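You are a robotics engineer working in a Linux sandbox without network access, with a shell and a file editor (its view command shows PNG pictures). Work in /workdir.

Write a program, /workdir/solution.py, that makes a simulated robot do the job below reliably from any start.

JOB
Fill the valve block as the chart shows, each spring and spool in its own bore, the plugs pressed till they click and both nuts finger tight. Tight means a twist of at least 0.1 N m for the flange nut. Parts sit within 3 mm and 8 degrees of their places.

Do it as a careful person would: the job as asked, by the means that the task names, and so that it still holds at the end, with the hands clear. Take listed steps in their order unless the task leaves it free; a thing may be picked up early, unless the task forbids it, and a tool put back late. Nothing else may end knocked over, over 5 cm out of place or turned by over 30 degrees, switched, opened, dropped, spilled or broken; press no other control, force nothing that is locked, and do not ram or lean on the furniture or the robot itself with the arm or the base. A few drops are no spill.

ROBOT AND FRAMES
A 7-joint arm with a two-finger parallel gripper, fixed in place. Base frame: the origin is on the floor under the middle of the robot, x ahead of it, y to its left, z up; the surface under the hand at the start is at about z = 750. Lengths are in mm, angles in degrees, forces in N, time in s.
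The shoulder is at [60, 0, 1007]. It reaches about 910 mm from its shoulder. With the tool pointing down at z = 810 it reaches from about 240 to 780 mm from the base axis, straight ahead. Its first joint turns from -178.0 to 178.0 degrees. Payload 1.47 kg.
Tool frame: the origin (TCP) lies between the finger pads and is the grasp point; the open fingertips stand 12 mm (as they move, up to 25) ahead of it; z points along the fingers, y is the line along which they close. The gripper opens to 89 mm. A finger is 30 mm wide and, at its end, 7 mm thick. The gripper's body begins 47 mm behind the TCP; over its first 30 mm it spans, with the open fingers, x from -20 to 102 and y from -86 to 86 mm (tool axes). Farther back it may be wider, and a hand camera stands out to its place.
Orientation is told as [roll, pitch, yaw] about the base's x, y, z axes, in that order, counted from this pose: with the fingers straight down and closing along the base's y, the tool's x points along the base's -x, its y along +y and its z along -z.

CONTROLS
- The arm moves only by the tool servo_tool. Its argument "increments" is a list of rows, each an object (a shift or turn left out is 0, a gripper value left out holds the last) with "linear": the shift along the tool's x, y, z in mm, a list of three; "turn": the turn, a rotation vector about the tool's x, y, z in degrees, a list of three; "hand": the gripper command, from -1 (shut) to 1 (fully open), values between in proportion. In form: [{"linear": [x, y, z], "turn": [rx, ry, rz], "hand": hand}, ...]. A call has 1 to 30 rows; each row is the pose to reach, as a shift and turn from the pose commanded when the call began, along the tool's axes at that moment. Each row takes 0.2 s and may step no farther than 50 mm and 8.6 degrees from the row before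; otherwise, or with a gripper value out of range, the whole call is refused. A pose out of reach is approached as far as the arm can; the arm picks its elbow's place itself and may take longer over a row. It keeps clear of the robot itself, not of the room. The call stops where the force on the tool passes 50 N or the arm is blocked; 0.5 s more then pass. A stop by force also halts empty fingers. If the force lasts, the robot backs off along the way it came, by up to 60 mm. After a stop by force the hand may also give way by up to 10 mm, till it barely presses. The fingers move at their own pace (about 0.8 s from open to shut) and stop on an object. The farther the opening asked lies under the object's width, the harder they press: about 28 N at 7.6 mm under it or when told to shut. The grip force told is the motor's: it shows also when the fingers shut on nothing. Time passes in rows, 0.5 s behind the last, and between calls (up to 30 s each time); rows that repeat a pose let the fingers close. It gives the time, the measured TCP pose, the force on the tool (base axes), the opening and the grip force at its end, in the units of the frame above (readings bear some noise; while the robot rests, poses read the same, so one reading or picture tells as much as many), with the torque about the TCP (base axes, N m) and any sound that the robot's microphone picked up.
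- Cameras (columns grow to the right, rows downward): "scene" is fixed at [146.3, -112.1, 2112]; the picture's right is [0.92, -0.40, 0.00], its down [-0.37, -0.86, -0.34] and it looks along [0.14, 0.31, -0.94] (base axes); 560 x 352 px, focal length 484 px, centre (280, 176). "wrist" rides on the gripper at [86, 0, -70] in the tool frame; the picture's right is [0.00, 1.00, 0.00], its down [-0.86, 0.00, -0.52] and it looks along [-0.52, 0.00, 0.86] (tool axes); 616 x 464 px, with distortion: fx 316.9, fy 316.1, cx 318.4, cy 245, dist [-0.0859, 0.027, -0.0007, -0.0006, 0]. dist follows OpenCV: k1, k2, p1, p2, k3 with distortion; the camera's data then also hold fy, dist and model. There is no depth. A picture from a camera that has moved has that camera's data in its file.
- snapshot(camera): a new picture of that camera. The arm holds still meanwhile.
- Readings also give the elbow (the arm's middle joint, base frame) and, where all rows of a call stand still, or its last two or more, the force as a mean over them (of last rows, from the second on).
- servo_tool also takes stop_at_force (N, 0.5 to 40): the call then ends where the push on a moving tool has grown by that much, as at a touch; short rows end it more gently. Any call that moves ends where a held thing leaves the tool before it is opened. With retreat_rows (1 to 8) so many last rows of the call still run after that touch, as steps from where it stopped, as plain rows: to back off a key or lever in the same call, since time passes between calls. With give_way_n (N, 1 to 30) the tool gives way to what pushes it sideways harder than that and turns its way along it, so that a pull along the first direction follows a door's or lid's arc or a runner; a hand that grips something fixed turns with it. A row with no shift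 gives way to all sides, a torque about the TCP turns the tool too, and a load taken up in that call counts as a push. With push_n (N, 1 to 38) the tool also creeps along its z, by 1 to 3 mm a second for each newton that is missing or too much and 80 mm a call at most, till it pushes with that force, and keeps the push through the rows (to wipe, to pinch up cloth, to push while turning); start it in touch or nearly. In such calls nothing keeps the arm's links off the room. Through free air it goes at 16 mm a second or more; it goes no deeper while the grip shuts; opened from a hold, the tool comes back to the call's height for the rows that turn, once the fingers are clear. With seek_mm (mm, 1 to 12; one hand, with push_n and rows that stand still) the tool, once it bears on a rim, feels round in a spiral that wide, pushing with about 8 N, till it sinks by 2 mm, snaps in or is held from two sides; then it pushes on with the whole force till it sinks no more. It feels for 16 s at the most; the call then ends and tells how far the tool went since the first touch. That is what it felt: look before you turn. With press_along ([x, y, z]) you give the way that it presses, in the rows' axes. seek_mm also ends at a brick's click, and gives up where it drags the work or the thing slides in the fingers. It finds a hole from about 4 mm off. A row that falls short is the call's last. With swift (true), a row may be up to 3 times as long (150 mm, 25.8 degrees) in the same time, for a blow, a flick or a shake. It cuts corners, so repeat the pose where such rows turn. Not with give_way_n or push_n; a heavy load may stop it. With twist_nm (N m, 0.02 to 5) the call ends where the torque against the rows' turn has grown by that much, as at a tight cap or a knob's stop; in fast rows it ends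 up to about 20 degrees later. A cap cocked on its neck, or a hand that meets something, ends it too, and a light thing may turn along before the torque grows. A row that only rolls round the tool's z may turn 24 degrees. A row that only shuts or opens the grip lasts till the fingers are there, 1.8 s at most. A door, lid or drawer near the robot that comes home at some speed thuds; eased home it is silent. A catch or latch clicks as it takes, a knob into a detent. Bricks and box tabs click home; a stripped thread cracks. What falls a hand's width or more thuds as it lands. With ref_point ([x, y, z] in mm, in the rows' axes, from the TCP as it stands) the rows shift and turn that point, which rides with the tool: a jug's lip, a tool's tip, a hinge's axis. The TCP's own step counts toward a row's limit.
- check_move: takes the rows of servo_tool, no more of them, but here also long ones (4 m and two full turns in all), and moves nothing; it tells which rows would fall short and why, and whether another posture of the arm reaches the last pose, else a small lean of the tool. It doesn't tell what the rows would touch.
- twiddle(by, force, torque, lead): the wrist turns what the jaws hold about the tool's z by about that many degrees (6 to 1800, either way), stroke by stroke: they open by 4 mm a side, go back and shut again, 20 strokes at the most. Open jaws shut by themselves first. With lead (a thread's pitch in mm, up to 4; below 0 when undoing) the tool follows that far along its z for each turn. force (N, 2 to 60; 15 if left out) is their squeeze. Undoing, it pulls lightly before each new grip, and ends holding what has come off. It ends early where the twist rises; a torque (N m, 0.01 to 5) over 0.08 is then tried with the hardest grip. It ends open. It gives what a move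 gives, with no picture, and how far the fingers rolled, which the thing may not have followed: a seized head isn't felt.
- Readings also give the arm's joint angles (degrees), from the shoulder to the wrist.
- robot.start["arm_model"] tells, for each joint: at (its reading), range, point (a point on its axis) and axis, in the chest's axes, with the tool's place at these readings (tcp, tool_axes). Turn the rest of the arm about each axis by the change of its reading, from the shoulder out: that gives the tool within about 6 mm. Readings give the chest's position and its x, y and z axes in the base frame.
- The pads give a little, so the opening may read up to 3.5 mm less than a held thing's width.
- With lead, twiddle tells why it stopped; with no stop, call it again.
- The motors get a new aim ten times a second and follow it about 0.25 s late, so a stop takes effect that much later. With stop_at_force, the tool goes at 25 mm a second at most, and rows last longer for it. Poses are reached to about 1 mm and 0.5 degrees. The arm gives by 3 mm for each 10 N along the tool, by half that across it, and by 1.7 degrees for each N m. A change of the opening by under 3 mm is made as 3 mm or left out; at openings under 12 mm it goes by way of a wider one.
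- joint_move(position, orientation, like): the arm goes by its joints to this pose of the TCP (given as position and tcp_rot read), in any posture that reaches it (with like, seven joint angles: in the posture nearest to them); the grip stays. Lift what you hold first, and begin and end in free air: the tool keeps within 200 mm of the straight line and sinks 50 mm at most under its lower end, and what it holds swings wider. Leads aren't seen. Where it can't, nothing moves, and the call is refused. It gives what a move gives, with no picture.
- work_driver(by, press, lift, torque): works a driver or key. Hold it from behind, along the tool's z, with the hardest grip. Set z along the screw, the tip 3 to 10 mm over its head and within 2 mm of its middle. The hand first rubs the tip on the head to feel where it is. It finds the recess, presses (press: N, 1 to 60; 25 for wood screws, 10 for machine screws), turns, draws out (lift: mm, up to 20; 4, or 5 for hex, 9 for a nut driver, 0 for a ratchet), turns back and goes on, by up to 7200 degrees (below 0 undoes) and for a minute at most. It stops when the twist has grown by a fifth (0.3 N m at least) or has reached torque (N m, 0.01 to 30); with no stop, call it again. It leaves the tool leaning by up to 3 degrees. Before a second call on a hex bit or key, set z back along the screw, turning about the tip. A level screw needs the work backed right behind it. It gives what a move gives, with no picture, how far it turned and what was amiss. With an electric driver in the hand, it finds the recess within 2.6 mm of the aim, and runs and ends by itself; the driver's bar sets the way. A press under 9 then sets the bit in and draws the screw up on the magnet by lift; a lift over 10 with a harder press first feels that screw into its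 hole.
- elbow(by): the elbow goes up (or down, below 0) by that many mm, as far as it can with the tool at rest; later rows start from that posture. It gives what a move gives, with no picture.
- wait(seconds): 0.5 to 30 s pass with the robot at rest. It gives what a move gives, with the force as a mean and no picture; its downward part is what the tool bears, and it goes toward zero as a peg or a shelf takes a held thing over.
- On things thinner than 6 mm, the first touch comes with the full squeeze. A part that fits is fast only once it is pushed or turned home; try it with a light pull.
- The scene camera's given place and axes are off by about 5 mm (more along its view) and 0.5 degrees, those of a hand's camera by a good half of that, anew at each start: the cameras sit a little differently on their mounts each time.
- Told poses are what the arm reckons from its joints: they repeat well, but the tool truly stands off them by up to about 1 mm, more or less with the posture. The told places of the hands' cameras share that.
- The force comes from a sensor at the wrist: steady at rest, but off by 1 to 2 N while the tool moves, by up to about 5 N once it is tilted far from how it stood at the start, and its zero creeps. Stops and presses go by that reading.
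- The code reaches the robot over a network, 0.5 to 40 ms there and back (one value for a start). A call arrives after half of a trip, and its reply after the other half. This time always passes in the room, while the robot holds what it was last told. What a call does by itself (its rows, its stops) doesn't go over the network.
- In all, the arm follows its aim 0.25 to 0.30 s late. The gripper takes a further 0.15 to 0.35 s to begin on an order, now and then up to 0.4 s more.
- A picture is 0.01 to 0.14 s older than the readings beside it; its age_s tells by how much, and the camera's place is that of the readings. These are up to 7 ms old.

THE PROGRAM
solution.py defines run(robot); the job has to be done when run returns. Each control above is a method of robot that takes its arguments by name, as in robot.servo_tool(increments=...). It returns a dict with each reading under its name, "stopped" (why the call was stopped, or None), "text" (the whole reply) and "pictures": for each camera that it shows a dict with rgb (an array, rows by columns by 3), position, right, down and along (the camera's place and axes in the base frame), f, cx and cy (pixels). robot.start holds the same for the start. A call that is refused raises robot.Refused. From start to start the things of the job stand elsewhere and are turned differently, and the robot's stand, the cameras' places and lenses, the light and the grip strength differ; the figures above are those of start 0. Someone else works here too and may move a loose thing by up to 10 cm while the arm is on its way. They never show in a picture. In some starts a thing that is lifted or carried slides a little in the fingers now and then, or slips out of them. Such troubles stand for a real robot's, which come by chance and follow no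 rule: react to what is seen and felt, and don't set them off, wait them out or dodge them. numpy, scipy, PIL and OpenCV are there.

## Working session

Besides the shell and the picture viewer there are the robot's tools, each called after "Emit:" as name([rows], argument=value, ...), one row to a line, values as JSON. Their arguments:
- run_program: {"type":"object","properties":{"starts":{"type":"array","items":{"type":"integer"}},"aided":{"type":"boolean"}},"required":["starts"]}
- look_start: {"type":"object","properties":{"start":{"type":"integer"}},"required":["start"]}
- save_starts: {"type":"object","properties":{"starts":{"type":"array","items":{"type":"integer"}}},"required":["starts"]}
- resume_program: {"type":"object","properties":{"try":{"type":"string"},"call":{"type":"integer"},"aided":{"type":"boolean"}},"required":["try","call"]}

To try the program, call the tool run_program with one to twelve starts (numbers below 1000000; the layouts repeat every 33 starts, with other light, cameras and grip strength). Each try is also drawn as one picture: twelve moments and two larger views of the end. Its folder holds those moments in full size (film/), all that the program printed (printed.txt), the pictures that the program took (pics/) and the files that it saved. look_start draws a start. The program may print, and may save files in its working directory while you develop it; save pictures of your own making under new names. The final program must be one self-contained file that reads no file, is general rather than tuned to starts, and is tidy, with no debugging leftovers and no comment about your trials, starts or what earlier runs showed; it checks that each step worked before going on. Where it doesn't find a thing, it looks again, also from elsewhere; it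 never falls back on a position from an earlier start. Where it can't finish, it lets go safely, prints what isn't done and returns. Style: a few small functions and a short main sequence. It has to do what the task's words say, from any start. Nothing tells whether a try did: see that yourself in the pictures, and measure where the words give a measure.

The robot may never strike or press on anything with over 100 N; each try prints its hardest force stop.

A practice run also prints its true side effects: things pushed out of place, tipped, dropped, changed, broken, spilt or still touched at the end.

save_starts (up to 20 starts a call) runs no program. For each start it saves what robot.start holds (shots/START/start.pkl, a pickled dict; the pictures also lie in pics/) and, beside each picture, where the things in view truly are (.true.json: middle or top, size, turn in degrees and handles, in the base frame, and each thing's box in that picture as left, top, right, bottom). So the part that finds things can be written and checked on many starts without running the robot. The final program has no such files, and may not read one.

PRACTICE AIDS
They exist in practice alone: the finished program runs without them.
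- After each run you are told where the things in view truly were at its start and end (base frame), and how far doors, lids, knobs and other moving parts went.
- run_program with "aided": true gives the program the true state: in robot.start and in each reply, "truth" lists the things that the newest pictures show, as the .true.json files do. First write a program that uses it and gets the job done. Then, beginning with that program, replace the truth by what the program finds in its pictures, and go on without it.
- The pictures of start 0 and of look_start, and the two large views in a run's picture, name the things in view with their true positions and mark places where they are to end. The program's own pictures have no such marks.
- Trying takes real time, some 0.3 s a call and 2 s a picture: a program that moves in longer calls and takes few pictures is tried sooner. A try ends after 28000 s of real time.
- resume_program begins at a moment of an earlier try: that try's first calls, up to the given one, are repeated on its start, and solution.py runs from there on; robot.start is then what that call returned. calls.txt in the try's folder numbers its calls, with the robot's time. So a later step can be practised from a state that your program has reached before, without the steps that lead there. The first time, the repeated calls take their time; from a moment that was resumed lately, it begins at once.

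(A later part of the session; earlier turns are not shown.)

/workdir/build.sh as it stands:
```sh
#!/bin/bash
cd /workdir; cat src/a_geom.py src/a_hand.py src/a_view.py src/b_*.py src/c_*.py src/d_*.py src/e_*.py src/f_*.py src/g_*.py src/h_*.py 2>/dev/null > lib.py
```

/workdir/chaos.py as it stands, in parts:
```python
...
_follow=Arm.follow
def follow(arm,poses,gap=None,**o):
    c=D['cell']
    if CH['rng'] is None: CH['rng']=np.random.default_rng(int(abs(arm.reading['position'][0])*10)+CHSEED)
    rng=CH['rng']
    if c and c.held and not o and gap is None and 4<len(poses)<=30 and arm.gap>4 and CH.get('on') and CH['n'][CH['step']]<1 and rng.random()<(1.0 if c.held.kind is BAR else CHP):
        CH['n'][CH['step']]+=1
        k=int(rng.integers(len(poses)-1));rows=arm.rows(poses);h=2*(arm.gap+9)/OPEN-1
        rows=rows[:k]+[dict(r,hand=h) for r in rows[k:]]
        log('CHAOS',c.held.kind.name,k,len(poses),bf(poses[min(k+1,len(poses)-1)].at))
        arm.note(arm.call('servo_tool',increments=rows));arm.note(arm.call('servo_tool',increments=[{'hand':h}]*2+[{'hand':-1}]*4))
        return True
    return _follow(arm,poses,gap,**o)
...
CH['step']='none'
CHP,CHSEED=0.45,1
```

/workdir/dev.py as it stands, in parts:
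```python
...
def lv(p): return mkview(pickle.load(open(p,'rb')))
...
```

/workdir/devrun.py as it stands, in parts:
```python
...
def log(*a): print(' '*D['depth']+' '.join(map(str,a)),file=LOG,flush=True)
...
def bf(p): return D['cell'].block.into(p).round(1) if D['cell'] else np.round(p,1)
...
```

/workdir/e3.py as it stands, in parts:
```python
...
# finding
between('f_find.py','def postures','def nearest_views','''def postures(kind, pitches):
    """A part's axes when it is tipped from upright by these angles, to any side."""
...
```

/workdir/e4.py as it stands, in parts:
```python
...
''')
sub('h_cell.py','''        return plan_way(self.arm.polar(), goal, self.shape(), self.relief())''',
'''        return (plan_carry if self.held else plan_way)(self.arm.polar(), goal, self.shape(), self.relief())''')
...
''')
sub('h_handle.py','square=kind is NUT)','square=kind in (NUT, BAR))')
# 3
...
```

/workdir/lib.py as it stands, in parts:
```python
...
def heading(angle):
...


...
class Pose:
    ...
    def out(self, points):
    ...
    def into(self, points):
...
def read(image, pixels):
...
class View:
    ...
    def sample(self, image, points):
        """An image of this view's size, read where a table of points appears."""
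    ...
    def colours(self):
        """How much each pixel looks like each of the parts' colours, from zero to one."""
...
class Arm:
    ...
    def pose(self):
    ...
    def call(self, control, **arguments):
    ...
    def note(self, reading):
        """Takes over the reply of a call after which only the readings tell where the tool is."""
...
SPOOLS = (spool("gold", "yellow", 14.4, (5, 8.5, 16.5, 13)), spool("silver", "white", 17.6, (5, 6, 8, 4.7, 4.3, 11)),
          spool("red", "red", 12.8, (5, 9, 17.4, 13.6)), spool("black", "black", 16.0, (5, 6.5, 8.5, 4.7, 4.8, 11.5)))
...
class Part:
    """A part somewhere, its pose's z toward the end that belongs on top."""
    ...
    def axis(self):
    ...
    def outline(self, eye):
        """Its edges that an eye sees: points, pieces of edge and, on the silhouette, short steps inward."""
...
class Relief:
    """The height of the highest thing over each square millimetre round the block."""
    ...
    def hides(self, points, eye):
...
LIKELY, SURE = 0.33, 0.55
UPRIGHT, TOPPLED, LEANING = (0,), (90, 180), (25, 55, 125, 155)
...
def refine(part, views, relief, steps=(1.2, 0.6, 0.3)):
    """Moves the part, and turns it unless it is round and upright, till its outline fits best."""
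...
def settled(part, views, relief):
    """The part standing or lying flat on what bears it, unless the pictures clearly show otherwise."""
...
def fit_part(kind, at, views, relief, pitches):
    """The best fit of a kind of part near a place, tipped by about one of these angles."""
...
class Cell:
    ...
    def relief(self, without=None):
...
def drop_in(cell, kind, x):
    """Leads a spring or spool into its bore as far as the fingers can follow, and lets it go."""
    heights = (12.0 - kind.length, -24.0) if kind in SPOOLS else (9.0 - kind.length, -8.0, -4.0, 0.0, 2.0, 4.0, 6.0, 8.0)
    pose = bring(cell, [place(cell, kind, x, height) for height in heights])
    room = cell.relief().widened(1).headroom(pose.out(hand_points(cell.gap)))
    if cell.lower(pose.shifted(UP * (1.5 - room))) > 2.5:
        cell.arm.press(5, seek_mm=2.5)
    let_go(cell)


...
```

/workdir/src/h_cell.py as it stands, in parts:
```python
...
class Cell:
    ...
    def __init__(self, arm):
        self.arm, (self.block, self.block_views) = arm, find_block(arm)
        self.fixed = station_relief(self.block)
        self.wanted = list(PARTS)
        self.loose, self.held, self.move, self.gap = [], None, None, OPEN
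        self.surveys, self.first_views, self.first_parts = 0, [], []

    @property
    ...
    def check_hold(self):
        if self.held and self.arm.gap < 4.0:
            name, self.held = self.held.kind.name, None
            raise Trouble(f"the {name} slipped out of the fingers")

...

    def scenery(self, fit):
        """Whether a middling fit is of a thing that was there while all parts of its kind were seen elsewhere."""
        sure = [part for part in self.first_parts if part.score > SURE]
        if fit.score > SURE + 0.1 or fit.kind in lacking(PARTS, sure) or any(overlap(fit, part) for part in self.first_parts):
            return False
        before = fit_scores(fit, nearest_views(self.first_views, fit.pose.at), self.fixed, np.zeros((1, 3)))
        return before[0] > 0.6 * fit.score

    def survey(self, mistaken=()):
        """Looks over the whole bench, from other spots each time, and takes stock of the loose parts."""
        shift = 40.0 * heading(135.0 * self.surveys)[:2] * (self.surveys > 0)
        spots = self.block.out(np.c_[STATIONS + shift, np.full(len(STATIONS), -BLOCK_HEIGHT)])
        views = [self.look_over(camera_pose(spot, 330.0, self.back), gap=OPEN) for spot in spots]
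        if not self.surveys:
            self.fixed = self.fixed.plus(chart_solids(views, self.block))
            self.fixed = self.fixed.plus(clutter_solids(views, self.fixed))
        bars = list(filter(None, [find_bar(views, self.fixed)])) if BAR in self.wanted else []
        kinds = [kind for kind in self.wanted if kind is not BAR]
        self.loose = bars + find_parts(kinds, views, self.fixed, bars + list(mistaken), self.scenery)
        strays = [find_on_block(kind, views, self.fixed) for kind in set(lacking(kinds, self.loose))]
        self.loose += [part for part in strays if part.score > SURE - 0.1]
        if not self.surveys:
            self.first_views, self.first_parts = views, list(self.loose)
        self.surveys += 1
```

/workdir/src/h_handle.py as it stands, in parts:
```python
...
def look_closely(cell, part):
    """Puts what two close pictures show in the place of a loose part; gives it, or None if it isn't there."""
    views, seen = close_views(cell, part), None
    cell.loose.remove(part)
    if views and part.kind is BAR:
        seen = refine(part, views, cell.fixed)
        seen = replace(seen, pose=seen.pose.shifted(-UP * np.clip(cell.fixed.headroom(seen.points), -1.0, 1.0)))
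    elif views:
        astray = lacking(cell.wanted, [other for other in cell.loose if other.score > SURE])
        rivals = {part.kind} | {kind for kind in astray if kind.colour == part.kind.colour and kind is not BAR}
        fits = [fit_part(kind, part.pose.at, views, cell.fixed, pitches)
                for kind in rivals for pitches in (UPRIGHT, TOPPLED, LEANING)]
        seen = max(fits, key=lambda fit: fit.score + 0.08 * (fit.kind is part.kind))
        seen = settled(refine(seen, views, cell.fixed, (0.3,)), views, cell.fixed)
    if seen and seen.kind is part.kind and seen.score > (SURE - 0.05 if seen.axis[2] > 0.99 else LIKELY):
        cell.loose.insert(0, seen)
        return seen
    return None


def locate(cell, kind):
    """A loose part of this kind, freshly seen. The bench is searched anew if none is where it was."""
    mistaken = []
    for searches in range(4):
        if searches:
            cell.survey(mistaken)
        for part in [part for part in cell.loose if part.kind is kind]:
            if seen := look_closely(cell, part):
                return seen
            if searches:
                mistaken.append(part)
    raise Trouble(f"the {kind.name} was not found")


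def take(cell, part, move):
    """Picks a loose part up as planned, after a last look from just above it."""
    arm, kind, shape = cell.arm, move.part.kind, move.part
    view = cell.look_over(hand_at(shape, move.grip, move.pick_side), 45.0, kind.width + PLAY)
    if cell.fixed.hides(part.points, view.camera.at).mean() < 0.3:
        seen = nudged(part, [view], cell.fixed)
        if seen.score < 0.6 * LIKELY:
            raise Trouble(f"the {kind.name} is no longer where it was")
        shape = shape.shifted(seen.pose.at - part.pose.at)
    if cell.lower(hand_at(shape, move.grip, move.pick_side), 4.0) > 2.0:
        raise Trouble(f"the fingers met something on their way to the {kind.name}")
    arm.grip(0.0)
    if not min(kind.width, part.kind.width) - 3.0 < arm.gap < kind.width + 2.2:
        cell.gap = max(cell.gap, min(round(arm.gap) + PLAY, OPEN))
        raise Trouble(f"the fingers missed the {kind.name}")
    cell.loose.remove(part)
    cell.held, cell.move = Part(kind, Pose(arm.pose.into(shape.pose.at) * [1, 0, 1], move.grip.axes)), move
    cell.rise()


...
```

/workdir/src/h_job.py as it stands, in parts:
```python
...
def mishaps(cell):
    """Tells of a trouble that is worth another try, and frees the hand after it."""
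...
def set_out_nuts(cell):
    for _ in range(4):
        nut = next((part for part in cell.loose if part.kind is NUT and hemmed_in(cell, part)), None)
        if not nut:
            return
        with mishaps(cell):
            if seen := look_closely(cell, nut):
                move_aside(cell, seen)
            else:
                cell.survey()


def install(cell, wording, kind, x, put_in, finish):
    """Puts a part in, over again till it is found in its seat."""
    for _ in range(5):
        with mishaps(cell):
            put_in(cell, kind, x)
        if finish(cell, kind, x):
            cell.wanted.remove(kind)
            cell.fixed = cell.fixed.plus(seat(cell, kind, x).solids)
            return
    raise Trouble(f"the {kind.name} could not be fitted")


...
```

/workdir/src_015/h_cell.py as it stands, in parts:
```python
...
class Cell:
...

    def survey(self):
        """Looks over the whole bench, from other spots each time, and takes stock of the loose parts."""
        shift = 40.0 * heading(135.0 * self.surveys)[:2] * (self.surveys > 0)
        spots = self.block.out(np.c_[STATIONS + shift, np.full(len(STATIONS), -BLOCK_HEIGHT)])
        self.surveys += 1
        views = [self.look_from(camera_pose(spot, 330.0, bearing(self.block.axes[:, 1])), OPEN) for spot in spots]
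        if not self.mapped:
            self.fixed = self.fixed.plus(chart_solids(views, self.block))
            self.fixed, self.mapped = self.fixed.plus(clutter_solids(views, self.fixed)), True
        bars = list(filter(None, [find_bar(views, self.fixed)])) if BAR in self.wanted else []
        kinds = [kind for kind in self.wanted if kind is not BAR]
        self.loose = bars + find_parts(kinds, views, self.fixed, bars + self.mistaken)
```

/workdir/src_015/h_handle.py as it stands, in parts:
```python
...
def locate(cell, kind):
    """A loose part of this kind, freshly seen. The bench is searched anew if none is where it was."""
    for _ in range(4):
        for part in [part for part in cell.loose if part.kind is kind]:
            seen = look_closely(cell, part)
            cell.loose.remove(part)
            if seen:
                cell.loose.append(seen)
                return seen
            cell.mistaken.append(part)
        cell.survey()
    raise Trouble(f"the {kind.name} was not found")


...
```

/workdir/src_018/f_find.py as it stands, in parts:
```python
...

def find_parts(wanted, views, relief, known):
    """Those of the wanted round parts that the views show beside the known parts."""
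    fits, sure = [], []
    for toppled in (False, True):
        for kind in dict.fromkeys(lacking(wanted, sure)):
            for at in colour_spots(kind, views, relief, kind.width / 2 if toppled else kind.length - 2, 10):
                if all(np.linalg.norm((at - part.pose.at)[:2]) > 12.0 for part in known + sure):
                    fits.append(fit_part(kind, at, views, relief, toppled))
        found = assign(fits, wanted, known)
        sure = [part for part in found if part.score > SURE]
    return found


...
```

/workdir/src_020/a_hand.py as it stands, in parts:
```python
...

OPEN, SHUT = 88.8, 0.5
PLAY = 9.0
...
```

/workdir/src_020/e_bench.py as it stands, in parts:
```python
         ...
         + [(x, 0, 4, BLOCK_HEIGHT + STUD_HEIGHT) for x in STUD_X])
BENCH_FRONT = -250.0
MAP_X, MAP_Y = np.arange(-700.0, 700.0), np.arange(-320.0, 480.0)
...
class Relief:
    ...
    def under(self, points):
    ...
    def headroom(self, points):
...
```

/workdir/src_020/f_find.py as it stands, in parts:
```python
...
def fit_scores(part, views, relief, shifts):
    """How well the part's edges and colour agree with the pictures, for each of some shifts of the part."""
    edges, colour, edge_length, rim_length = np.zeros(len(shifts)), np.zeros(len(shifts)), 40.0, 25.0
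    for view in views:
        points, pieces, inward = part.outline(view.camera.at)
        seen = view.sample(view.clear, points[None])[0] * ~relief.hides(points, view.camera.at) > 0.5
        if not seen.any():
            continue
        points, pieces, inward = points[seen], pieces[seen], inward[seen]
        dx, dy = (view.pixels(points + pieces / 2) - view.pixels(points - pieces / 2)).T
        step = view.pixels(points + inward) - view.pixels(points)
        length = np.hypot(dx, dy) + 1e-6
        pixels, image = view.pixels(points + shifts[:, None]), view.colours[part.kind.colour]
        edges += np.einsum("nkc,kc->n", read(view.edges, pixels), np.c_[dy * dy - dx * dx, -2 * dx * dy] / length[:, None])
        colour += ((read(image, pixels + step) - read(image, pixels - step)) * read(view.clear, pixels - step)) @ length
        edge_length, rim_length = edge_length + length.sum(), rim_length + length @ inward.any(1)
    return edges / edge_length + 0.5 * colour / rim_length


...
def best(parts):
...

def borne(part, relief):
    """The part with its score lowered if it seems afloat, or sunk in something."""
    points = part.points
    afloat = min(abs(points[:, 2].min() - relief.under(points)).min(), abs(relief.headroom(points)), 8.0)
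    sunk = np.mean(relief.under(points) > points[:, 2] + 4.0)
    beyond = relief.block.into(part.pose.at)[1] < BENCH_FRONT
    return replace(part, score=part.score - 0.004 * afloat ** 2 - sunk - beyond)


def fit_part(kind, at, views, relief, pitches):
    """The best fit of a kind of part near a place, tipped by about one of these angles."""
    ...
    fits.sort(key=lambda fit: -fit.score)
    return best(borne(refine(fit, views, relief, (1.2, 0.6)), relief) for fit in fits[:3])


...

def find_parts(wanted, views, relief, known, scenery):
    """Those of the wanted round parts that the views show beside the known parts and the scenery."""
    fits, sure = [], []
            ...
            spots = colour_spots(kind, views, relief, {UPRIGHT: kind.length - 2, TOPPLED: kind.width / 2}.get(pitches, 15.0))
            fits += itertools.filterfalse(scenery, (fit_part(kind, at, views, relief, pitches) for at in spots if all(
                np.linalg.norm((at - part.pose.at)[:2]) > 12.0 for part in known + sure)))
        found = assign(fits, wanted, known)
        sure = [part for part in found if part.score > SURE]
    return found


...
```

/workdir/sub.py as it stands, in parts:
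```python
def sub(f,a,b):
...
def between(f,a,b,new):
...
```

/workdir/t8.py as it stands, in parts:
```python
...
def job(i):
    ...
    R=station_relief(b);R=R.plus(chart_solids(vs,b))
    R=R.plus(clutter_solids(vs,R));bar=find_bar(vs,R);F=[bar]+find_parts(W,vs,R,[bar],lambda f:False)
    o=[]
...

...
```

```bash
cd /workdir && cat t27.py t25.py; grep -h "look_closely -> <black" runs/01[6-9]*/log.txt runs/020*/log.txt | grep -v "ax1.00" | sed -E 's/^ +//' | head -30
```

```text
from dev import *
import re
cases=[]
for f in sorted(glob.glob('runs/0[12][0689]_start*/log.txt')):
    ns=[]
    for l in open(f):
        if m:=re.match(r' *look (\d+)',l): ns.append(int(m.group(1)))
        m=re.search(r'look_closely -> <black spool \[(.*?)\] ax(\S+) s(\S+) err\[(.*?)\]t(\d+)',l)
        if m and abs(float(m.group(2)))<0.5 and int(m.group(5))==90: cases.append((float(m.group(3)),f[:-8],ns[-2:],np.array(m.group(1).split(),float)))
cases.sort(key=lambda c:c[0])
if __name__=='__main__':
  rows=[]
  for s,d,ns,at in cases[:5]:
    b,H=pickle.load(open(d+'/map.pkl','rb'));blk=Pose(**b);R=Relief(blk,H.astype(np.float32))
    vs=[lv(f'{d}/v{n:03d}.pkl') for n in ns];f=fit_part(SPOOLS[3],blk.out(at),vs,R,TOPPLED);print(d,s,f.score)
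    r=[]
    for v in vs:
        u=tuple(map(float,v.pixels(f.pose.at).round()))
        r.append(draw(v,[],at=f.pose.at,size=100,k=2))
        r.append(cv2.cvtColor(cv2.resize((cv2.getRectSubPix(v.colours['black'],(101,101),u)*255).astype(np.uint8),None,fx=2,fy=2),cv2.COLOR_GRAY2BGR))
    rows.append(np.vstack(r))
  cv2.imwrite('viz/m.png',np.hstack(rows))
from dev import *
import re
from collections import defaultdict
S=defaultdict(list)
for f in glob.glob('runs/01[6-9]_start*/log.txt'):
    for l in open(f):
        m=re.search(r'look_closely -> <(\w+ \w+) \[.*?\] ax(\S+) s(\S+) err\[(.*?)\]t(\d+)',l)
        if m:
            e=np.abs(np.array(m.group(4).split(),float)).max()
            S[(m.group(1),'up' if float(m.group(2))>.9 else 'other','ok' if e<4 else 'BAD')].append(float(m.group(3)))
for k in sorted(S): print(*k,len(S[k]),sorted(S[k])[:4],max(S[k]))
class C: pass
out=defaultdict(list)
for d in sorted(glob.glob('runs/01[89]_start*')):
    b,H=pickle.load(open(d+'/map.pkl','rb'));c=C();c.block=Pose(**b);R=Relief(c.block,H.astype(np.float32))
    ns=[];cur=None
    for l in open(d+'/log.txt'):
        if m:=re.match(r' *look (\d+)',l): ns.append(int(m.group(1)))
        if m:=re.match(r'(lay_bar|start_nut)\( (\w+ \w+) (\S+)\)',l): cur=KINDS[m.group(2)],float(m.group(3))
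        if 'in block' in l: inb=cur and cur[0].name[:9] in l
        if m:=re.match(r' *seen_height -> (\S+)',l):
            vs=[lv(f'{d}/v{n:03d}.pkl') for n in ns[-2:]];p=seat(c,*cur)
            R=station_relief(c.block).plus([s for x in BORE_X for s in seat(c,PLUG,x).solids]+(seat(c,BAR,0).solids if cur[0] is NUT else []))
            s=refine(best_shift(p,vs,R,np.outer(np.arange(10.0),UP)),vs,R)
            out[cur[0].name,inb].append(round(float(s.score),2))
for k,v in out.items(): print(k,sorted(v))
look_closely -> <black spool [-244.  -113.2  -76. ] ax0.00 s0.38 err[ 0.3 -0.4  0.5]t90>
look_closely -> <black spool [ 359.3 -139.4  -76. ] ax0.00 s0.36 err[-0.4  0.3  0.5]t90>
look_closely -> <black spool [-210.3 -145.9  -66. ] ax-0.00 s0.57 err[-0.3  0.3  0.5]t90>
look_closely -> <black spool [145.4  21.7 -76. ] ax-0.00 s0.59 err[ 0.4 -0.9  0.5]t90>
look_closely -> <black spool [-341.5  -63.5  -76. ] ax-0.00 s0.54 err[0.7 1.5 0. ]t90>
look_closely -> <black spool [  48.3 -160.4  -76. ] ax0.00 s0.49 err[0.3 0.8 0. ]t90>
look_closely -> <black spool [-49.5 -51.1 -76. ] ax-0.00 s0.45 err[-0.6  0.7  0.5]t90>
look_closely -> <black spool [ -29.1 -117.7  -76. ] ax0.00 s0.44 err[-0.5 -1.5  0. ]t90>
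look_closely -> <black spool [ -91.2 -161.2  -76. ] ax-0.00 s0.49 err[-0.5 -0.5 -0. ]t90>
look_closely -> <black spool [ -38.4 -121.9  -76. ] ax-0.00 s0.42 err[-0.3 -0.3  0. ]t90>
look_closely -> <black spool [ 541.7 -140.4  -63.5] ax-1.00 s0.52 err[ 384.1 -497.1   13. ]t90>
look_closely -> <black spool [-80.9 -61.1 -76. ] ax0.00 s0.36 err[-0.2 -0.9  0.5]t90>
look_closely -> <black spool [-80.5 -61.  -76. ] ax0.00 s0.34 err[ 0.1 -1.   0.5]t90>
look_closely -> <black spool [ 230.1 -189.6  -76. ] ax0.00 s0.41 err[ 0.9 -0.6  0.5]t90>
```

```bash
cd /workdir && sed -i 's/(9.0 - kind.length, -8.0, -4.0, 0.0, 2.0, 4.0, 6.0, 8.0)/(9.0 - kind.length, -8.0, -4.0, *range(0, 11, 2))/' src/h_job.py && ./build.sh && cat > t29.py <<'EOF'
from t27 import *
import lib
from multiprocessing import Pool
cv2.setNumThreads(1)
def mk(mi,mo,w):
  def fit_scores(part, views, relief, shifts):
    edges, colour, edge_length, rim_length = np.zeros(len(shifts)), np.zeros(len(shifts)), 40.0, 25.0
    for view in views:
        points, pieces, inward = part.outline(view.camera.at)
        seen = view.sample(view.clear, points[None])[0] * ~relief.hides(points, view.camera.at) > 0.5
        if not seen.any():
            continue
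        points, pieces, inward = points[seen], pieces[seen], inward[seen]
        dx, dy = (view.pixels(points + pieces / 2) - view.pixels(points - pieces / 2)).T
        step = view.pixels(points + inward) - view.pixels(points)
        length = np.hypot(dx, dy) + 1e-6
        pixels, image = view.pixels(points + shifts[:, None]), view.colours[part.kind.colour]
        edges += np.einsum("nkc,kc->n", read(view.edges, pixels), np.c_[dy * dy - dx * dx, -2 * dx * dy] / length[:, None])
        colour += ((read(image, pixels + mi*step) - read(image, pixels - mo*step)) * read(view.clear, pixels - mo*step)) @ length
        edge_length, rim_length = edge_length + length.sum(), rim_length + length @ inward.any(1)
    return edges / edge_length + w * colour / rim_length
  return fit_scores
V=[(1,1,.5),(2,2,.5),(2,3,.5),(2,2,.75),(2,3,.75)]
def job(c):
    s,d,ns,at=c
    b,H=pickle.load(open(d+'/map.pkl','rb'));blk=Pose(**b);R=Relief(blk,H.astype(np.float32))
    vs=[lv(f'{d}/v{n:03d}.pkl') for n in ns];o=[];fo=[]
    T=pickle.load(open(f'{d}/v{ns[-1]:03d}.pkl','rb'))['truth'];t=[t for t in T if t['name']=='black spool'][0]
    for v in V:
        lib.fit_scores=mk(*v)
        f=fit_part(SPOOLS[3],blk.out(at),vs,R,TOPPLED)
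        fl=fit_part(SPOOLS[3],blk.out(at),vs,R,LEANING)
        flip=refine(Part(f.kind,Pose(f.pose.at,f.pose.axes*[1,-1,-1])),vs,R)
        fs=max(fit_part(SPOOLS[3],blk.out(at+45*heading(a)),vs,R,TOPPLED).score for a in range(0,360,60))
        o.append(f"{f.score:.2f}/l{fl.score:.2f}/f{flip.score:.2f}/x{fs:.2f} e{np.linalg.norm((f.pose.at-t['centre'])[:2]):.1f}")
    return ' | '.join(o)
if __name__=='__main__':
    for r in Pool(2).map(job,cases,1): print(r)
EOF
export OMP_NUM_THREADS=1 OPENBLAS_NUM_THREADS=1; time python t29.py
```

```text
0.35/l0.19/f0.27/x0.25 e1.1 | 0.49/l0.31/f0.42/x0.26 e1.8 | 0.48/l0.31/f0.42/x0.25 e1.8 | 0.65/l0.47/f0.58/x0.30 e1.8 | 0.65/l0.45/f0.59/x0.29 e1.8
0.36/l0.18/f0.25/x0.13 e0.5 | 0.46/l0.26/f0.34/x0.14 e0.5 | 0.46/l0.27/f0.35/x0.12 e0.5 | 0.59/l0.37/f0.49/x0.21 e0.5 | 0.60/l0.40/f0.50/x0.21 e0.5
0.36/l0.23/f0.26/x0.25 e0.9 | 0.49/l0.30/f0.40/x0.26 e1.7 | 0.49/l0.34/f0.42/x0.25 e1.7 | 0.66/l0.47/f0.56/x0.30 e1.7 | 0.66/l0.48/f0.58/x0.26 e1.7
0.40/l0.25/f0.24/x0.13 e0.5 | 0.45/l0.30/f0.35/x0.13 e0.5 | 0.46/l0.29/f0.36/x0.11 e0.5 | 0.61/l0.42/f0.49/x0.17 e0.5 | 0.64/l0.41/f0.48/x0.19 e1.2
0.42/l0.22/f0.24/x0.13 e1.1 | 0.49/l0.31/f0.33/x0.13 e1.1 | 0.49/l0.27/f0.35/x0.13 e1.1 | 0.65/l0.43/f0.47/x0.20 e1.1 | 0.65/l0.40/f0.50/x0.23 e1.1
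0.45/l0.29/f0.27/x0.12 e0.4 | 0.57/l0.32/f0.37/x0.15 e0.4 | 0.57/l0.34/f0.39/x0.16 e0.4 | 0.74/l0.49/f0.52/x0.21 e0.4 | 0.74/l0.48/f0.54/x0.23 e0.4
0.45/l0.26/f0.30/x0.20 e1.6 | 0.55/l0.36/f0.40/x0.17 e1.6 | 0.55/l0.38/f0.40/x0.24 e1.6 | 0.74/l0.50/f0.58/x0.23 e1.6 | 0.73/l0.50/f0.57/x0.26 e1.6
0.46/l0.38/f0.29/x0.16 e0.9 | 0.57/l0.43/f0.40/x0.17 e0.9 | 0.57/l0.43/f0.41/x0.20 e0.9 | 0.77/l0.58/f0.58/x0.22 e0.9 | 0.77/l0.58/f0.59/x0.25 e0.9
0.48/l0.31/f0.29/x0.10 e1.0 | 0.58/l0.42/f0.43/x0.12 e0.5 | 0.58/l0.39/f0.43/x0.17 e0.5 | 0.75/l0.57/f0.59/x0.17 e0.5 | 0.75/l0.53/f0.59/x0.24 e0.5
0.49/l0.26/f0.30/x0.13 e0.6 | 0.57/l0.31/f0.41/x0.15 e0.6 | 0.57/l0.42/f0.42/x0.15 e0.6 | 0.76/l0.55/f0.60/x0.23 e0.6 | 0.77/l0.55/f0.60/x0.23 e0.6
0.53/l0.29/f0.34/x0.17 e1.9 | 0.60/l0.43/f0.43/x0.11 e1.6 | 0.59/l0.47/f0.44/x0.31 e1.6 | 0.81/l0.58/f0.61/x0.14 e1.6 | 0.80/l0.61/f0.61/x0.42 e1.9
0.59/l0.30/f0.41/x0.26 e0.3 | 0.65/l0.41/f0.47/x0.29 e0.3 | 0.64/l0.35/f0.48/x0.26 e0.3 | 0.84/l0.58/f0.66/x0.38 e0.3 | 0.82/l0.52/f0.67/x0.36 e0.3
0.60/l0.32/f0.38/x0.13 e1.0 | 0.68/l0.41/f0.51/x0.22 e1.0 | 0.68/l0.47/f0.52/x0.22 e1.0 | 0.90/l0.59/f0.73/x0.29 e1.0 | 0.90/l0.58/f0.71/x0.30 e1.0
real	1m25.403s
user	2m37.272s
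sys	0m0.184s
```

```bash
cd /workdir && cat > e5.py <<'EOF'
from sub import *
sub('f_find.py','''    edges, colour, edge_length, rim_length = np.zeros(len(shifts)), np.zeros(len(shifts)), 40.0, 25.0
''','''    edges, colour, edge_length, rim_length = np.zeros(len(shifts)), np.zeros(len(shifts)), 40.0, 25.0
    faint = part.kind in SPOOLS and part.kind.colour == "black"
''')
sub('f_find.py','''        step = view.pixels(points + inward) - view.pixels(points)
''','''        step = view.pixels(points + inward * (2.0 if faint else 1.0)) - view.pixels(points)
''')
sub('f_find.py','return edges / edge_length + 0.5 * colour / rim_length','return edges / edge_length + (0.7 if faint else 0.5) * colour / rim_length')
between('f_find.py','def borne(','def fit_part(','''def doubted(part, relief):
    """The part with its score lowered if it seems afloat or sunk in something, leans, or is far from the station."""
    points, (x, y, _) = part.points, relief.block.into(part.pose.at)
    afloat = min(abs(points[:, 2].min() - relief.under(points)).min(), abs(relief.headroom(points)), 8.0)
    sunk = np.mean(relief.under(points) > points[:, 2] + 4.0)
    leaning = 0.3 < abs(part.axis[2]) < 0.97
    return replace(part, score=part.score - 0.004 * afloat ** 2 - sunk - 0.1 * leaning
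                   - 0.25 * (abs(x) > STATION_HALF) - (y < BENCH_FRONT))


''')
sub('f_find.py','best(borne(','best(doubted(')
sub('e_bench.py','BENCH_FRONT = -250.0','BENCH_FRONT, STATION_HALF = -250.0, 445.0')
sub('f_find.py','def find_parts(wanted, views, relief, known, scenery):','def find_parts(wanted, views, relief, known):')
sub('f_find.py','beside the known parts and the scenery.','beside the known parts.')
sub('f_find.py','''            fits += itertools.filterfalse(scenery, (fit_part(kind, at, views, relief, pitches) for at in spots if all(
                np.linalg.norm((at - part.pose.at)[:2]) > 12.0 for part in known + sure)))
''','''            fits += [fit_part(kind, at, views, relief, pitches) for at in spots
                     if all(np.linalg.norm((at - part.pose.at)[:2]) > 12.0 for part in known + sure)]
''')
between('h_cell.py','    def scenery(','    def survey(','')
sub('h_cell.py','        self.surveys, self.first_views, self.first_parts = 0, [], []\n','        self.surveys, self.mistaken = 0, []\n')
sub('h_cell.py','def survey(self, mistaken=()):','def survey(self):')
sub('h_cell.py','bars + list(mistaken), self.scenery)','bars + self.mistaken)')
sub('h_cell.py','''        if not self.surveys:
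            self.first_views, self.first_parts = views, list(self.loose)
''','')
sub('h_handle.py','''    mistaken = []
    for searches''','''    for searches''')
sub('h_handle.py','cell.survey(mistaken)','cell.survey()')
sub('h_handle.py','                mistaken.append(part)','                cell.mistaken.append(part)')
sub('h_job.py','''    for _ in range(5):
        with mishaps(cell):
            put_in''','''    cell.mistaken = []
    for _ in range(5):
        with mishaps(cell):
            put_in''')
EOF
python e5.py && ./build.sh && sed -i 's/,lambda f:False)/)/' t8.py && export OMP_NUM_THREADS=1 OPENBLAS_NUM_THREADS=1; time python t8.py
```

```text
0 n15 4s 
1 n15 4s 
2 n15 6s yellow spring s0.45 d[-0.4 -0.6 -1.2] tilt0/0 yaw0
3 n15 9s black spool s0.66 d[0.7 0.1 0. ] tilt88/90 yaw-94
4 n15 4s 
5 n15 4s 
6 n15 11s blue spring s0.52 d[-0.2  0.5 -0.2] tilt92/90 yaw86
7 n15 4s black spool s0.82 d[-3.8 -1.1 -3.1] tilt0/0 yaw0
8 n15 5s 
9 n15 5s 
10 n15 5s 
11 n15 4s 
12 n15 11s purple spring s0.80 d[ 0.3 -0.6 -1.4] tilt88/90 yaw120; black spool s0.58 d[ 0.4  0.  -0.6] tilt92/90 yaw90
13 n15 4s 
14 n15 10s black spool s0.63 d[-0.3  0.7 -1.2] tilt90/90 yaw159
15 n15 6s green spring s0.52 d[-0.2  0.3  1.8] tilt0/0 yaw0
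16 n15 8s silver spool s0.59 d[-1.2  0.9 -0.8] tilt90/90 yaw-178
17 n15 5s 
18 n15 6s purple spring s0.80 d[-0.4  0.7 -2. ] tilt94/90 yaw28
19 n15 5s 
20 n15 5s 
21 n15 11s black spool s0.71 d[ 0.6 -0.6 -1.8] tilt90/90 yaw4
22 n15 5s purple spring s0.81 d[ 0.5  0.7 -1.4] tilt90/90 yaw-32
23 n15 9s black spool s0.75 d[-0.1  1.  -1.8] tilt90/90 yaw-178
24 n15 4s 
25 n15 4s purple spring s0.77 d[-0.6  0.5 -2. ] tilt90/90 yaw120
26 n15 4s 
27 n15 6s gold spool s0.69 d[ 1.2 -0.3  1.4] tilt90/90 yaw101
28 n15 4s 
29 n15 4s 
30 n15 4s 
31 n15 6s green spring s0.69 d[-0.9  0.8 -1. ] tilt83/90 yaw-173
32 n15 4s 
real	1m37.365s
user	3m10.167s
sys	0m0.767s
```

```bash
cd /workdir && cat > t30.py <<'EOF'
from dev import *
import re,lib
from t29 import mk
from multiprocessing import Pool
cases=[]
for f in sorted(glob.glob('runs/0[12][0689]_start*/log.txt')):
    ns=[]
    for l in open(f):
        if m:=re.match(r' *look (\d+)',l): ns.append(int(m.group(1)))
        m=re.search(r'look_closely -> <black spool \[(.*?)\] ax(\S+) s(\S+) err\[(.*?)\]t(\d+)',l)
        if m and float(m.group(2))>0.9 and int(m.group(5))==0: cases.append((float(m.group(3)),f[:-8],ns[-2:],np.array(m.group(1).split(),float)))
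def job(c):
    s,d,ns,at=c
    b,H=pickle.load(open(d+'/map.pkl','rb'));blk=Pose(**b);R=Relief(blk,H.astype(np.float32))
    vs=[lv(f'{d}/v{n:03d}.pkl') for n in ns];o=[]
    T=pickle.load(open(f'{d}/v{ns[-1]:03d}.pkl','rb'))['truth'];t=[t for t in T if t['name']=='black spool'][0]
    for v in ((1,1,.5),(2,2,.7)):
        lib.fit_scores=mk(*v)
        f=fit_part(SPOOLS[3],blk.out(at),vs,R,UPRIGHT);f=settled(refine(f,vs,R,(0.3,)),vs,R)
        o+=[f.score,np.linalg.norm((f.pose.at-t['centre'])[:2])]
    return o
if __name__=='__main__':
    r=np.array(Pool(2).map(job,cases,1));print(r.T.round(2));print(r.mean(0))
EOF
export OMP_NUM_THREADS=1 OPENBLAS_NUM_THREADS=1; time python t30.py
```

```text
[[0.73 0.7  0.7  0.72 0.76 0.62 0.63 0.61 0.77 0.69 0.77 0.72 0.69 0.75 0.73 0.66 0.71 0.7  0.65 0.73 0.77 0.63 0.68 0.62 0.77 0.64 0.6  0.57]
 [1.27 1.32 0.41 1.25 0.75 0.56 0.34 0.74 0.34 0.38 0.56 0.47 0.4  0.81 0.67 0.88 1.45 1.11 0.77 0.62 0.86 0.63 0.26 0.4  0.07 1.1  1.37 1.26]
 [0.94 0.95 0.88 0.92 1.   0.77 0.75 0.76 1.04 0.88 1.02 0.94 0.94 0.99 0.98 0.87 0.95 0.95 0.88 0.96 1.03 0.97 0.82 0.81 1.04 0.77 0.72 0.76]
 [1.06 1.32 0.16 1.25 0.6  0.51 0.43 0.74 0.34 0.27 0.71 0.47 0.44 0.95 0.63 0.88 1.65 1.21 0.77 0.62 1.   0.5  0.38 0.52 0.07 1.1  1.36 1.19]]
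[0.69  0.753 0.904 0.756]
real	0m2.998s
user	0m4.748s
sys	0m0.310s
```

```bash
cd /workdir && cat > e6.py <<'EOF'
from sub import *
sub('h_handle.py','''        seen = settled(refine(seen, views, cell.fixed, (0.3,)), views, cell.fixed)
    if seen and seen.kind is part.kind and seen.score > (SURE - 0.05 if seen.axis[2] > 0.99 else LIKELY):''','''        seen = doubted(settled(refine(seen, views, cell.fixed, (0.3,)), views, cell.fixed), cell.fixed)
    if seen and seen.kind is part.kind and seen.score > (0.5 if seen.axis[2] > 0.99 else 0.41):''')
sub('h_handle.py','''        cell.gap = max(cell.gap, min(round(arm.gap) + PLAY, OPEN))
''','''        cell.gap = max(cell.gap, min(round(arm.gap) + PLAY, OPEN))
        if arm.gap < EMPTY and part.score < SURE:
            cell.loose.remove(part)
            cell.mistaken.append(part)
''')
sub('h_cell.py','self.arm.gap < 4.0','self.arm.gap < EMPTY')
sub('a_hand.py','OPEN, SHUT = 88.8, 0.5','OPEN, EMPTY, SHUT = 88.8, 4.0, 0.5')
sub('./chaos.py','4<len(poses)<=30','4<len(poses)')
between('./chaos.py','        k=int(rng','        return True','''        k=int(rng.integers(int(len(poses)*CHF)));j=max(k-5,0);h=2*(arm.gap+9)/OPEN-1
        if j: _follow(arm,poses[:j])
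        rows=arm.rows(poses[j:j+30]);rows=rows[:k-j]+[dict(r,hand=h) for r in rows[k-j:]]
        log('CHAOS',c.held.kind.name,k,len(poses),bf(poses[min(k+1,len(poses)-1)].at))
        arm.note(arm.call('servo_tool',increments=rows));arm.note(arm.call('servo_tool',increments=[{'hand':h}]*2+[{'hand':-1}]*4))
''')
sub('./chaos.py','CHP,CHSEED=0.45,1','CHP,CHSEED,CHF=0.35,1,0.75')
EOF
python e6.py && ./mk.sh chaos.py
```

```text
(no output)
```

Emit:
run_program(starts=[13,18,19,20,25,28], aided=true)

```text
start 13: the program ran to its end; ended at 2409 s after 1371 calls; force stops 0; side effects: none; picture: runs/021_start13/film.png
truly, at the start (base frame, mm): purple spring middle [102.0, 544.0, 761.0], turned -84.0 degrees; gold spool middle [141.0, 434.0, 771.0], turned -178.0 degrees; blue spring middle [-69.0, 701.0, 763.0], turned 38.0 degrees; silver spool middle [374.0, 506.0, 769.0], turned -160.0 degrees; yellow spring middle [126.0, 790.0, 760.0], turned -120.0 degrees; red spool middle [-27.0, 509.0, 772.0], turned -16.0 degrees; green spring middle [273.0, 432.0, 762.0], turned 102.0 degrees; black spool middle [141.0, 681.0, 770.0], turned -105.0 degrees; retaining bar middle [353.0, 332.0, 764.0], turned -45.0 degrees; bore plug middle [344.0, 169.0, 760.0], turned -91.0 degrees; bore plug middle [497.0, 337.0, 760.0], turned 91.0 degrees; bore plug middle [325.0, 557.0, 760.0], turned -154.0 degrees; bore plug middle [497.0, 212.0, 760.0], turned 74.0 degrees; flange nut middle [229.0, 371.0, 755.0], turned -108.0 degrees; flange nut middle [275.0, 305.0, 755.0], turned 98.0 degrees
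truly, at the end (base frame, mm): retaining bar middle [248.0, 545.0, 849.0], turned 135.0 degrees; flange nut middle [191.0, 601.0, 857.0], turned -112.0 degrees
truly, parts that move: blue mailer right lid wing turns from 90 (shut) to 0 (open) degrees: 0 at the start, 0 to 0 on the way, 0 at the end; blue mailer right inner wall turns from 90 (shut) to 0 (open) degrees: 0 at the start, 0 to 0 on the way, 0 at the end; blue mailer right wall top turns from 90 (shut) to 0 (open) degrees: 0 at the start, 0 to 0 on the way, 0 at the end; blue mailer right outer wall turns from 90 (shut) to 0 (open) degrees: -0 at the start, -0 to -0 on the way, -0 at the end
Mishap: the fingers missed the blue spring.
Mishap: the blue spring slipped out of the fingers.
Mishap: the green spring slipped out of the fingers.
Mishap: the bore plug slipped out of the fingers.
Mishap: the bore plug slipped out of the fingers.
Mishap: the bore plug slipped out of the fingers.
Mishap: the retaining bar slipped out of the fingers.
Mishap: the flange nut slipped out of the fingers.
The valve block is filled, its plugs have clicked and both nuts are tight.

start 18: the program ran to its end; ended at 2022 s after 1313 calls; force stops 0; side effects: none; picture: runs/021_start18/film.png
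truly, at the start (base frame, mm): purple spring middle [330.0, 536.0, 757.0], turned -108.0 degrees; blue spring middle [583.0, 313.0, 763.0], turned 135.0 degrees; silver spool middle [277.0, 443.0, 769.0], turned 76.0 degrees; yellow spring middle [330.0, 500.0, 760.0], turned -13.0 degrees; red spool middle [304.0, 394.0, 772.0], turned 12.0 degrees; green spring middle [441.0, 574.0, 762.0], turned -34.0 degrees; black spool middle [602.0, 209.0, 770.0], turned 176.0 degrees; retaining bar middle [742.0, 156.0, 764.0], turned -45.0 degrees; bore plug middle [660.0, 80.0, 760.0], turned -10.0 degrees; bore plug middle [573.0, 253.0, 760.0], turned 173.0 degrees; bore plug middle [858.0, 213.0, 760.0], turned -179.0 degrees; bore plug middle [637.0, 131.0, 760.0], turned -89.0 degrees; flange nut middle [566.0, 360.0, 755.0], turned -87.0 degrees; flange nut middle [740.0, 235.0, 755.0], turned -148.0 degrees
truly, at the end (base frame, mm): black spool middle [675.0, 330.0, 803.0], turned 125.0 degrees; retaining bar middle [742.0, 156.0, 764.0], turned -45.0 degrees; bore plug middle [598.0, 406.0, 836.0], turned -70.0 degrees; bore plug middle [649.0, 355.0, 836.0], turned 77.0 degrees; bore plug middle [969.0, 210.0, 762.0], turned -11.0 degrees; bore plug middle [624.0, 380.0, 836.0], turned -132.0 degrees; flange nut middle [576.0, 360.0, 755.0], turned -86.0 degrees; flange nut middle [737.0, 234.0, 755.0], turned -148.0 degrees
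truly, parts that move: blue mailer right inner wall turns from 90 (shut) to 0 (open) degrees: 0 at the start, 0 to 0 on the way, 0 at the end
Mishap: the yellow spring slipped out of the fingers.
Mishap: the fingers met something on their way to the yellow spring.
Mishap: the fingers met something on their way to the yellow spring.
Mishap: the bore plug slipped out of the fingers.
Mishap: the bore plug slipped out of the fingers.
Mishap: the bore plug slipped out of the fingers.
Mishap: the bore plug was not found.
Mishap: the bore plug was not found.
Mishap: the bore plug was not found.
Mishap: the bore plug was not found.
Mishap: the bore plug was not found.
Stopped: the bore plug could not be fitted. Not done: plug in bore 4, bar on the studs, nut 1, nut 2.

start 19: the program ran to its end; ended at 2587 s after 1694 calls; force stops 1, the hardest at 50 N; side effects: none; picture: runs/021_start19/film.png
truly, at the start (base frame, mm): purple spring middle [395.0, 308.0, 761.0], turned 131.0 degrees; gold spool middle [172.0, 484.0, 771.0], turned 36.0 degrees; blue spring middle [361.0, 295.0, 763.0], turned 127.0 degrees; silver spool middle [431.0, 607.0, 769.0], turned -170.0 degrees; yellow spring middle [436.0, 318.0, 760.0], turned 71.0 degrees; red spool middle [475.0, 353.0, 772.0], turned 75.0 degrees; green spring middle [269.0, 384.0, 762.0], turned -142.0 degrees; black spool middle [286.0, 481.0, 770.0], turned 40.0 degrees; retaining bar middle [636.0, 191.0, 764.0], turned -45.0 degrees; bore plug middle [523.0, 178.0, 760.0], turned -103.0 degrees; bore plug middle [733.0, 168.0, 760.0], turned 42.0 degrees; bore plug middle [448.0, 251.0, 760.0], turned 139.0 degrees; bore plug middle [502.0, 312.0, 760.0], turned 113.0 degrees;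 flange nut middle [648.0, 414.0, 755.0], turned -144.0 degrees; flange nut middle [428.0, 405.0, 755.0], turned 148.0 degrees
truly, at the end (base frame, mm): black spool middle [569.0, 365.0, 803.0], turned 165.0 degrees; retaining bar middle [636.0, 191.0, 764.0], turned -45.0 degrees; bore plug middle [543.0, 390.0, 836.0], turned 161.0 degrees; bore plug middle [492.0, 441.0, 836.0], turned -116.0 degrees; bore plug middle [518.0, 416.0, 836.0], turned 38.0 degrees; flange nut middle [648.0, 414.0, 755.0], turned -144.0 degrees; flange nut middle [428.0, 405.0, 755.0], turned 148.0 degrees
truly, parts that move: blue mailer right inner wall turns from 90 (shut) to 0 (open) degrees: 0 at the start, 0 to 0 on the way, 0 at the end
Mishap: the silver spool slipped out of the fingers.
Mishap: the yellow spring slipped out of the fingers.
Mishap: the yellow spring is no longer where it was.
Mishap: the yellow spring slipped out of the fingers.
Mishap: the red spool slipped out of the fingers.
Mishap: the black spool slipped out of the fingers.
Mishap: the bore plug slipped out of the fingers.
Mishap: the bore plug slipped out of the fingers.
Mishap: the bore plug was not found.
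Mishap: the bore plug was not found.
Mishap: the bore plug was not found.
Mishap: the bore plug was not found.
Mishap: the bore plug was not found.
Stopped: the bore plug could not be fitted. Not done: plug in bore 4, bar on the studs, nut 1, nut 2.

start 20: the program ran to its end; ended at 1314 s after 825 calls; force stops 0; side effects: none; picture: runs/021_start20/film.png
truly, at the start (base frame, mm): purple spring middle [630.0, -1.0, 761.0], turned 142.0 degrees; gold spool middle [415.0, 261.0, 771.0], turned -96.0 degrees; blue spring middle [415.0, 225.0, 763.0], turned 19.0 degrees; silver spool middle [689.0, 105.0, 769.0], turned -30.0 degrees; red spool middle [472.0, 249.0, 772.0], turned 49.0 degrees; green spring middle [379.0, 284.0, 762.0], turned 69.0 degrees; black spool middle [492.0, 206.0, 770.0], turned -89.0 degrees; retaining bar middle [535.0, -65.0, 764.0], turned -90.0 degrees; bore plug middle [686.0, 267.0, 760.0], turned -86.0 degrees; bore plug middle [412.0, 164.0, 760.0], turned 175.0 degrees; bore plug middle [425.0, 36.0, 760.0], turned -171.0 degrees; bore plug middle [708.0, -154.0, 760.0], turned -97.0 degrees; flange nut middle [607.0, -41.0, 755.0], turned -41.0 degrees; flange nut middle [559.0, 196.0, 755.0], turned -4.0 degrees; pinion pin middle [470.0, -294.0, 772.0], turned -90.0 degrees; pinion pin middle [470.0, -338.0, 772.0], turned -90.0 degrees
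truly, at the end (base frame, mm): retaining bar middle [493.0, -60.0, 752.0], turned -91.0 degrees; bore plug middle [610.0, 106.0, 836.0], turned -74.0 degrees; bore plug middle [610.0, 214.0, 836.0], turned 8.0 degrees; flange nut middle [607.0, -41.0, 755.0], turned -41.0 degrees
truly, parts that move: blue mailer right inner wall turns from 90 (shut) to 0 (open) degrees: 0 at the start, 0 to 0 on the way, 0 at the end
Mishap: the gold spool slipped out of the fingers.
Mishap: the yellow spring slipped out of the fingers.
Mishap: the bore plug slipped out of the fingers.
Mishap: the retaining bar slipped out of the fingers.
Mishap: there is no way to take hold of the retaining bar.
Mishap: there is no way to take hold of the retaining bar.
Mishap: there is no way to take hold of the retaining bar.
Mishap: the retaining bar slipped out of the fingers.
Stopped: the retaining bar could not be fitted. Not done: bar on the studs, nut 1, nut 2.

start 25: the program ran to its end; ended at 2226 s after 1329 calls; force stops 0; side effects: none; picture: runs/021_start25/film.png
truly, at the start (base frame, mm): purple spring middle [250.0, 442.0, 757.0], turned -14.0 degrees; gold spool middle [371.0, 430.0, 771.0], turned -72.0 degrees; blue spring middle [378.0, 232.0, 763.0], turned 96.0 degrees; silver spool middle [380.0, 498.0, 769.0], turned 16.0 degrees; yellow spring middle [470.0, 163.0, 760.0], turned -39.0 degrees; red spool middle [265.0, 290.0, 772.0], turned 64.0 degrees; green spring middle [227.0, 349.0, 762.0], turned -98.0 degrees; black spool middle [305.0, 569.0, 770.0], turned -65.0 degrees; retaining bar middle [672.0, 85.0, 764.0], turned -45.0 degrees; bore plug middle [469.0, 283.0, 760.0], turned -28.0 degrees; bore plug middle [699.0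, 188.0, 760.0], turned 32.0 degrees; bore plug middle [661.0, 295.0, 760.0], turned -94.0 degrees; bore plug middle [537.0, 143.0, 760.0], turned 26.0 degrees; flange nut middle [423.0, 156.0, 755.0], turned -70.0 degrees; flange nut middle [561.0, 45.0, 755.0], turned -135.0 degrees; seal kit middle [191.0, 559.0, 759.0], turned 41.0 degrees
truly, at the end (base frame, mm): retaining bar middle [566.0, 297.0, 849.0], turned -45.0 degrees; flange nut middle [509.0, 354.0, 857.0], turned -63.0 degrees; flange nut middle [622.0, 240.0, 857.0], turned 42.0 degrees
truly, parts that move: blue mailer right inner wall turns from 90 (shut) to 0 (open) degrees: 0 at the start, 0 to 0 on the way, 0 at the end
Mishap: the purple spring slipped out of the fingers.
Mishap: the gold spool slipped out of the fingers.
Mishap: the yellow spring slipped out of the fingers.
Mishap: the green spring slipped out of the fingers.
Mishap: the retaining bar slipped out of the fingers.
Mishap: the fingers missed the retaining bar.
Mishap: the bar does not go over the studs.
Mishap: the flange nut slipped out of the fingers.
Mishap: the flange nut slipped out of the fingers.
The valve block is filled, its plugs have clicked and both nuts are tight.

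start 28: the program ran to its end; ended at 2275 s after 1505 calls; force stops 0; side effects: none; picture: runs/021_start28/film.png
truly, at the start (base frame, mm): purple spring middle [405.0, 445.0, 761.0], turned 63.0 degrees; gold spool middle [450.0, 221.0, 771.0], turned -72.0 degrees; blue spring middle [495.0, 521.0, 763.0], turned 86.0 degrees; silver spool middle [460.0, 59.0, 769.0], turned -157.0 degrees; yellow spring middle [705.0, 476.0, 760.0], turned -118.0 degrees; red spool middle [612.0, 318.0, 772.0], turned 96.0 degrees; green spring middle [528.0, 246.0, 762.0], turned 176.0 degrees; black spool middle [415.0, 364.0, 770.0], turned -69.0 degrees; retaining bar middle [535.0, -65.0, 764.0], turned -90.0 degrees; bore plug middle [671.0, 156.0, 760.0], turned 26.0 degrees; bore plug middle [804.0, -121.0, 760.0], turned 55.0 degrees; bore plug middle [409.0, -138.0, 760.0], turned -104.0 degrees; bore plug middle [632.0, 2.0, 760.0], turned -12.0 degrees; flange nut middle [442.0, -82.0, 755.0], turned -80.0 degrees
truly, at the end (base frame, mm): retaining bar middle [535.0, -65.0, 764.0], turned -90.0 degrees; bore plug middle [610.0, 178.0, 836.0], turned -77.0 degrees; bore plug middle [610.0, 142.0, 836.0], turned 17.0 degrees; bore plug middle [610.0, 214.0, 836.0], turned 0.0 degrees; flange nut middle [442.0, -82.0, 755.0], turned -80.0 degrees; flange nut middle [509.0, 170.0, 755.0], turned -25.0 degrees
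truly, parts that move: blue mailer right inner wall turns from 90 (shut) to 0 (open) degrees: 0 at the start, 0 to 0 on the way, 0 at the end; blue mailer right wall top turns from 90 (shut) to 0 (open) degrees: 0 at the start, 0 to 0 on the way, 0 at the end; blue mailer right front ear turns from 90 (shut) to 0 (open) degrees: -0 at the start, -0 to -0 on the way, -0 at the end; blue mailer right outer wall turns from 90 (shut) to 0 (open) degrees: -0 at the start, -0 to -0 on the way, -0 at the end
Mishap: the gold spool slipped out of the fingers.
Mishap: the silver spool slipped out of the fingers.
Mishap: the yellow spring slipped out of the fingers.
Mishap: the bore plug slipped out of the fingers.
Mishap: the bore plug slipped out of the fingers.
Mishap: the bore plug was not found.
Mishap: the bore plug was not found.
Mishap: the bore plug was not found.
Mishap: the bore plug was not found.
Mishap: the bore plug was not found.
Stopped: the bore plug could not be fitted. Not done: plug in bore 4, bar on the studs, nut 1, nut 2.
```

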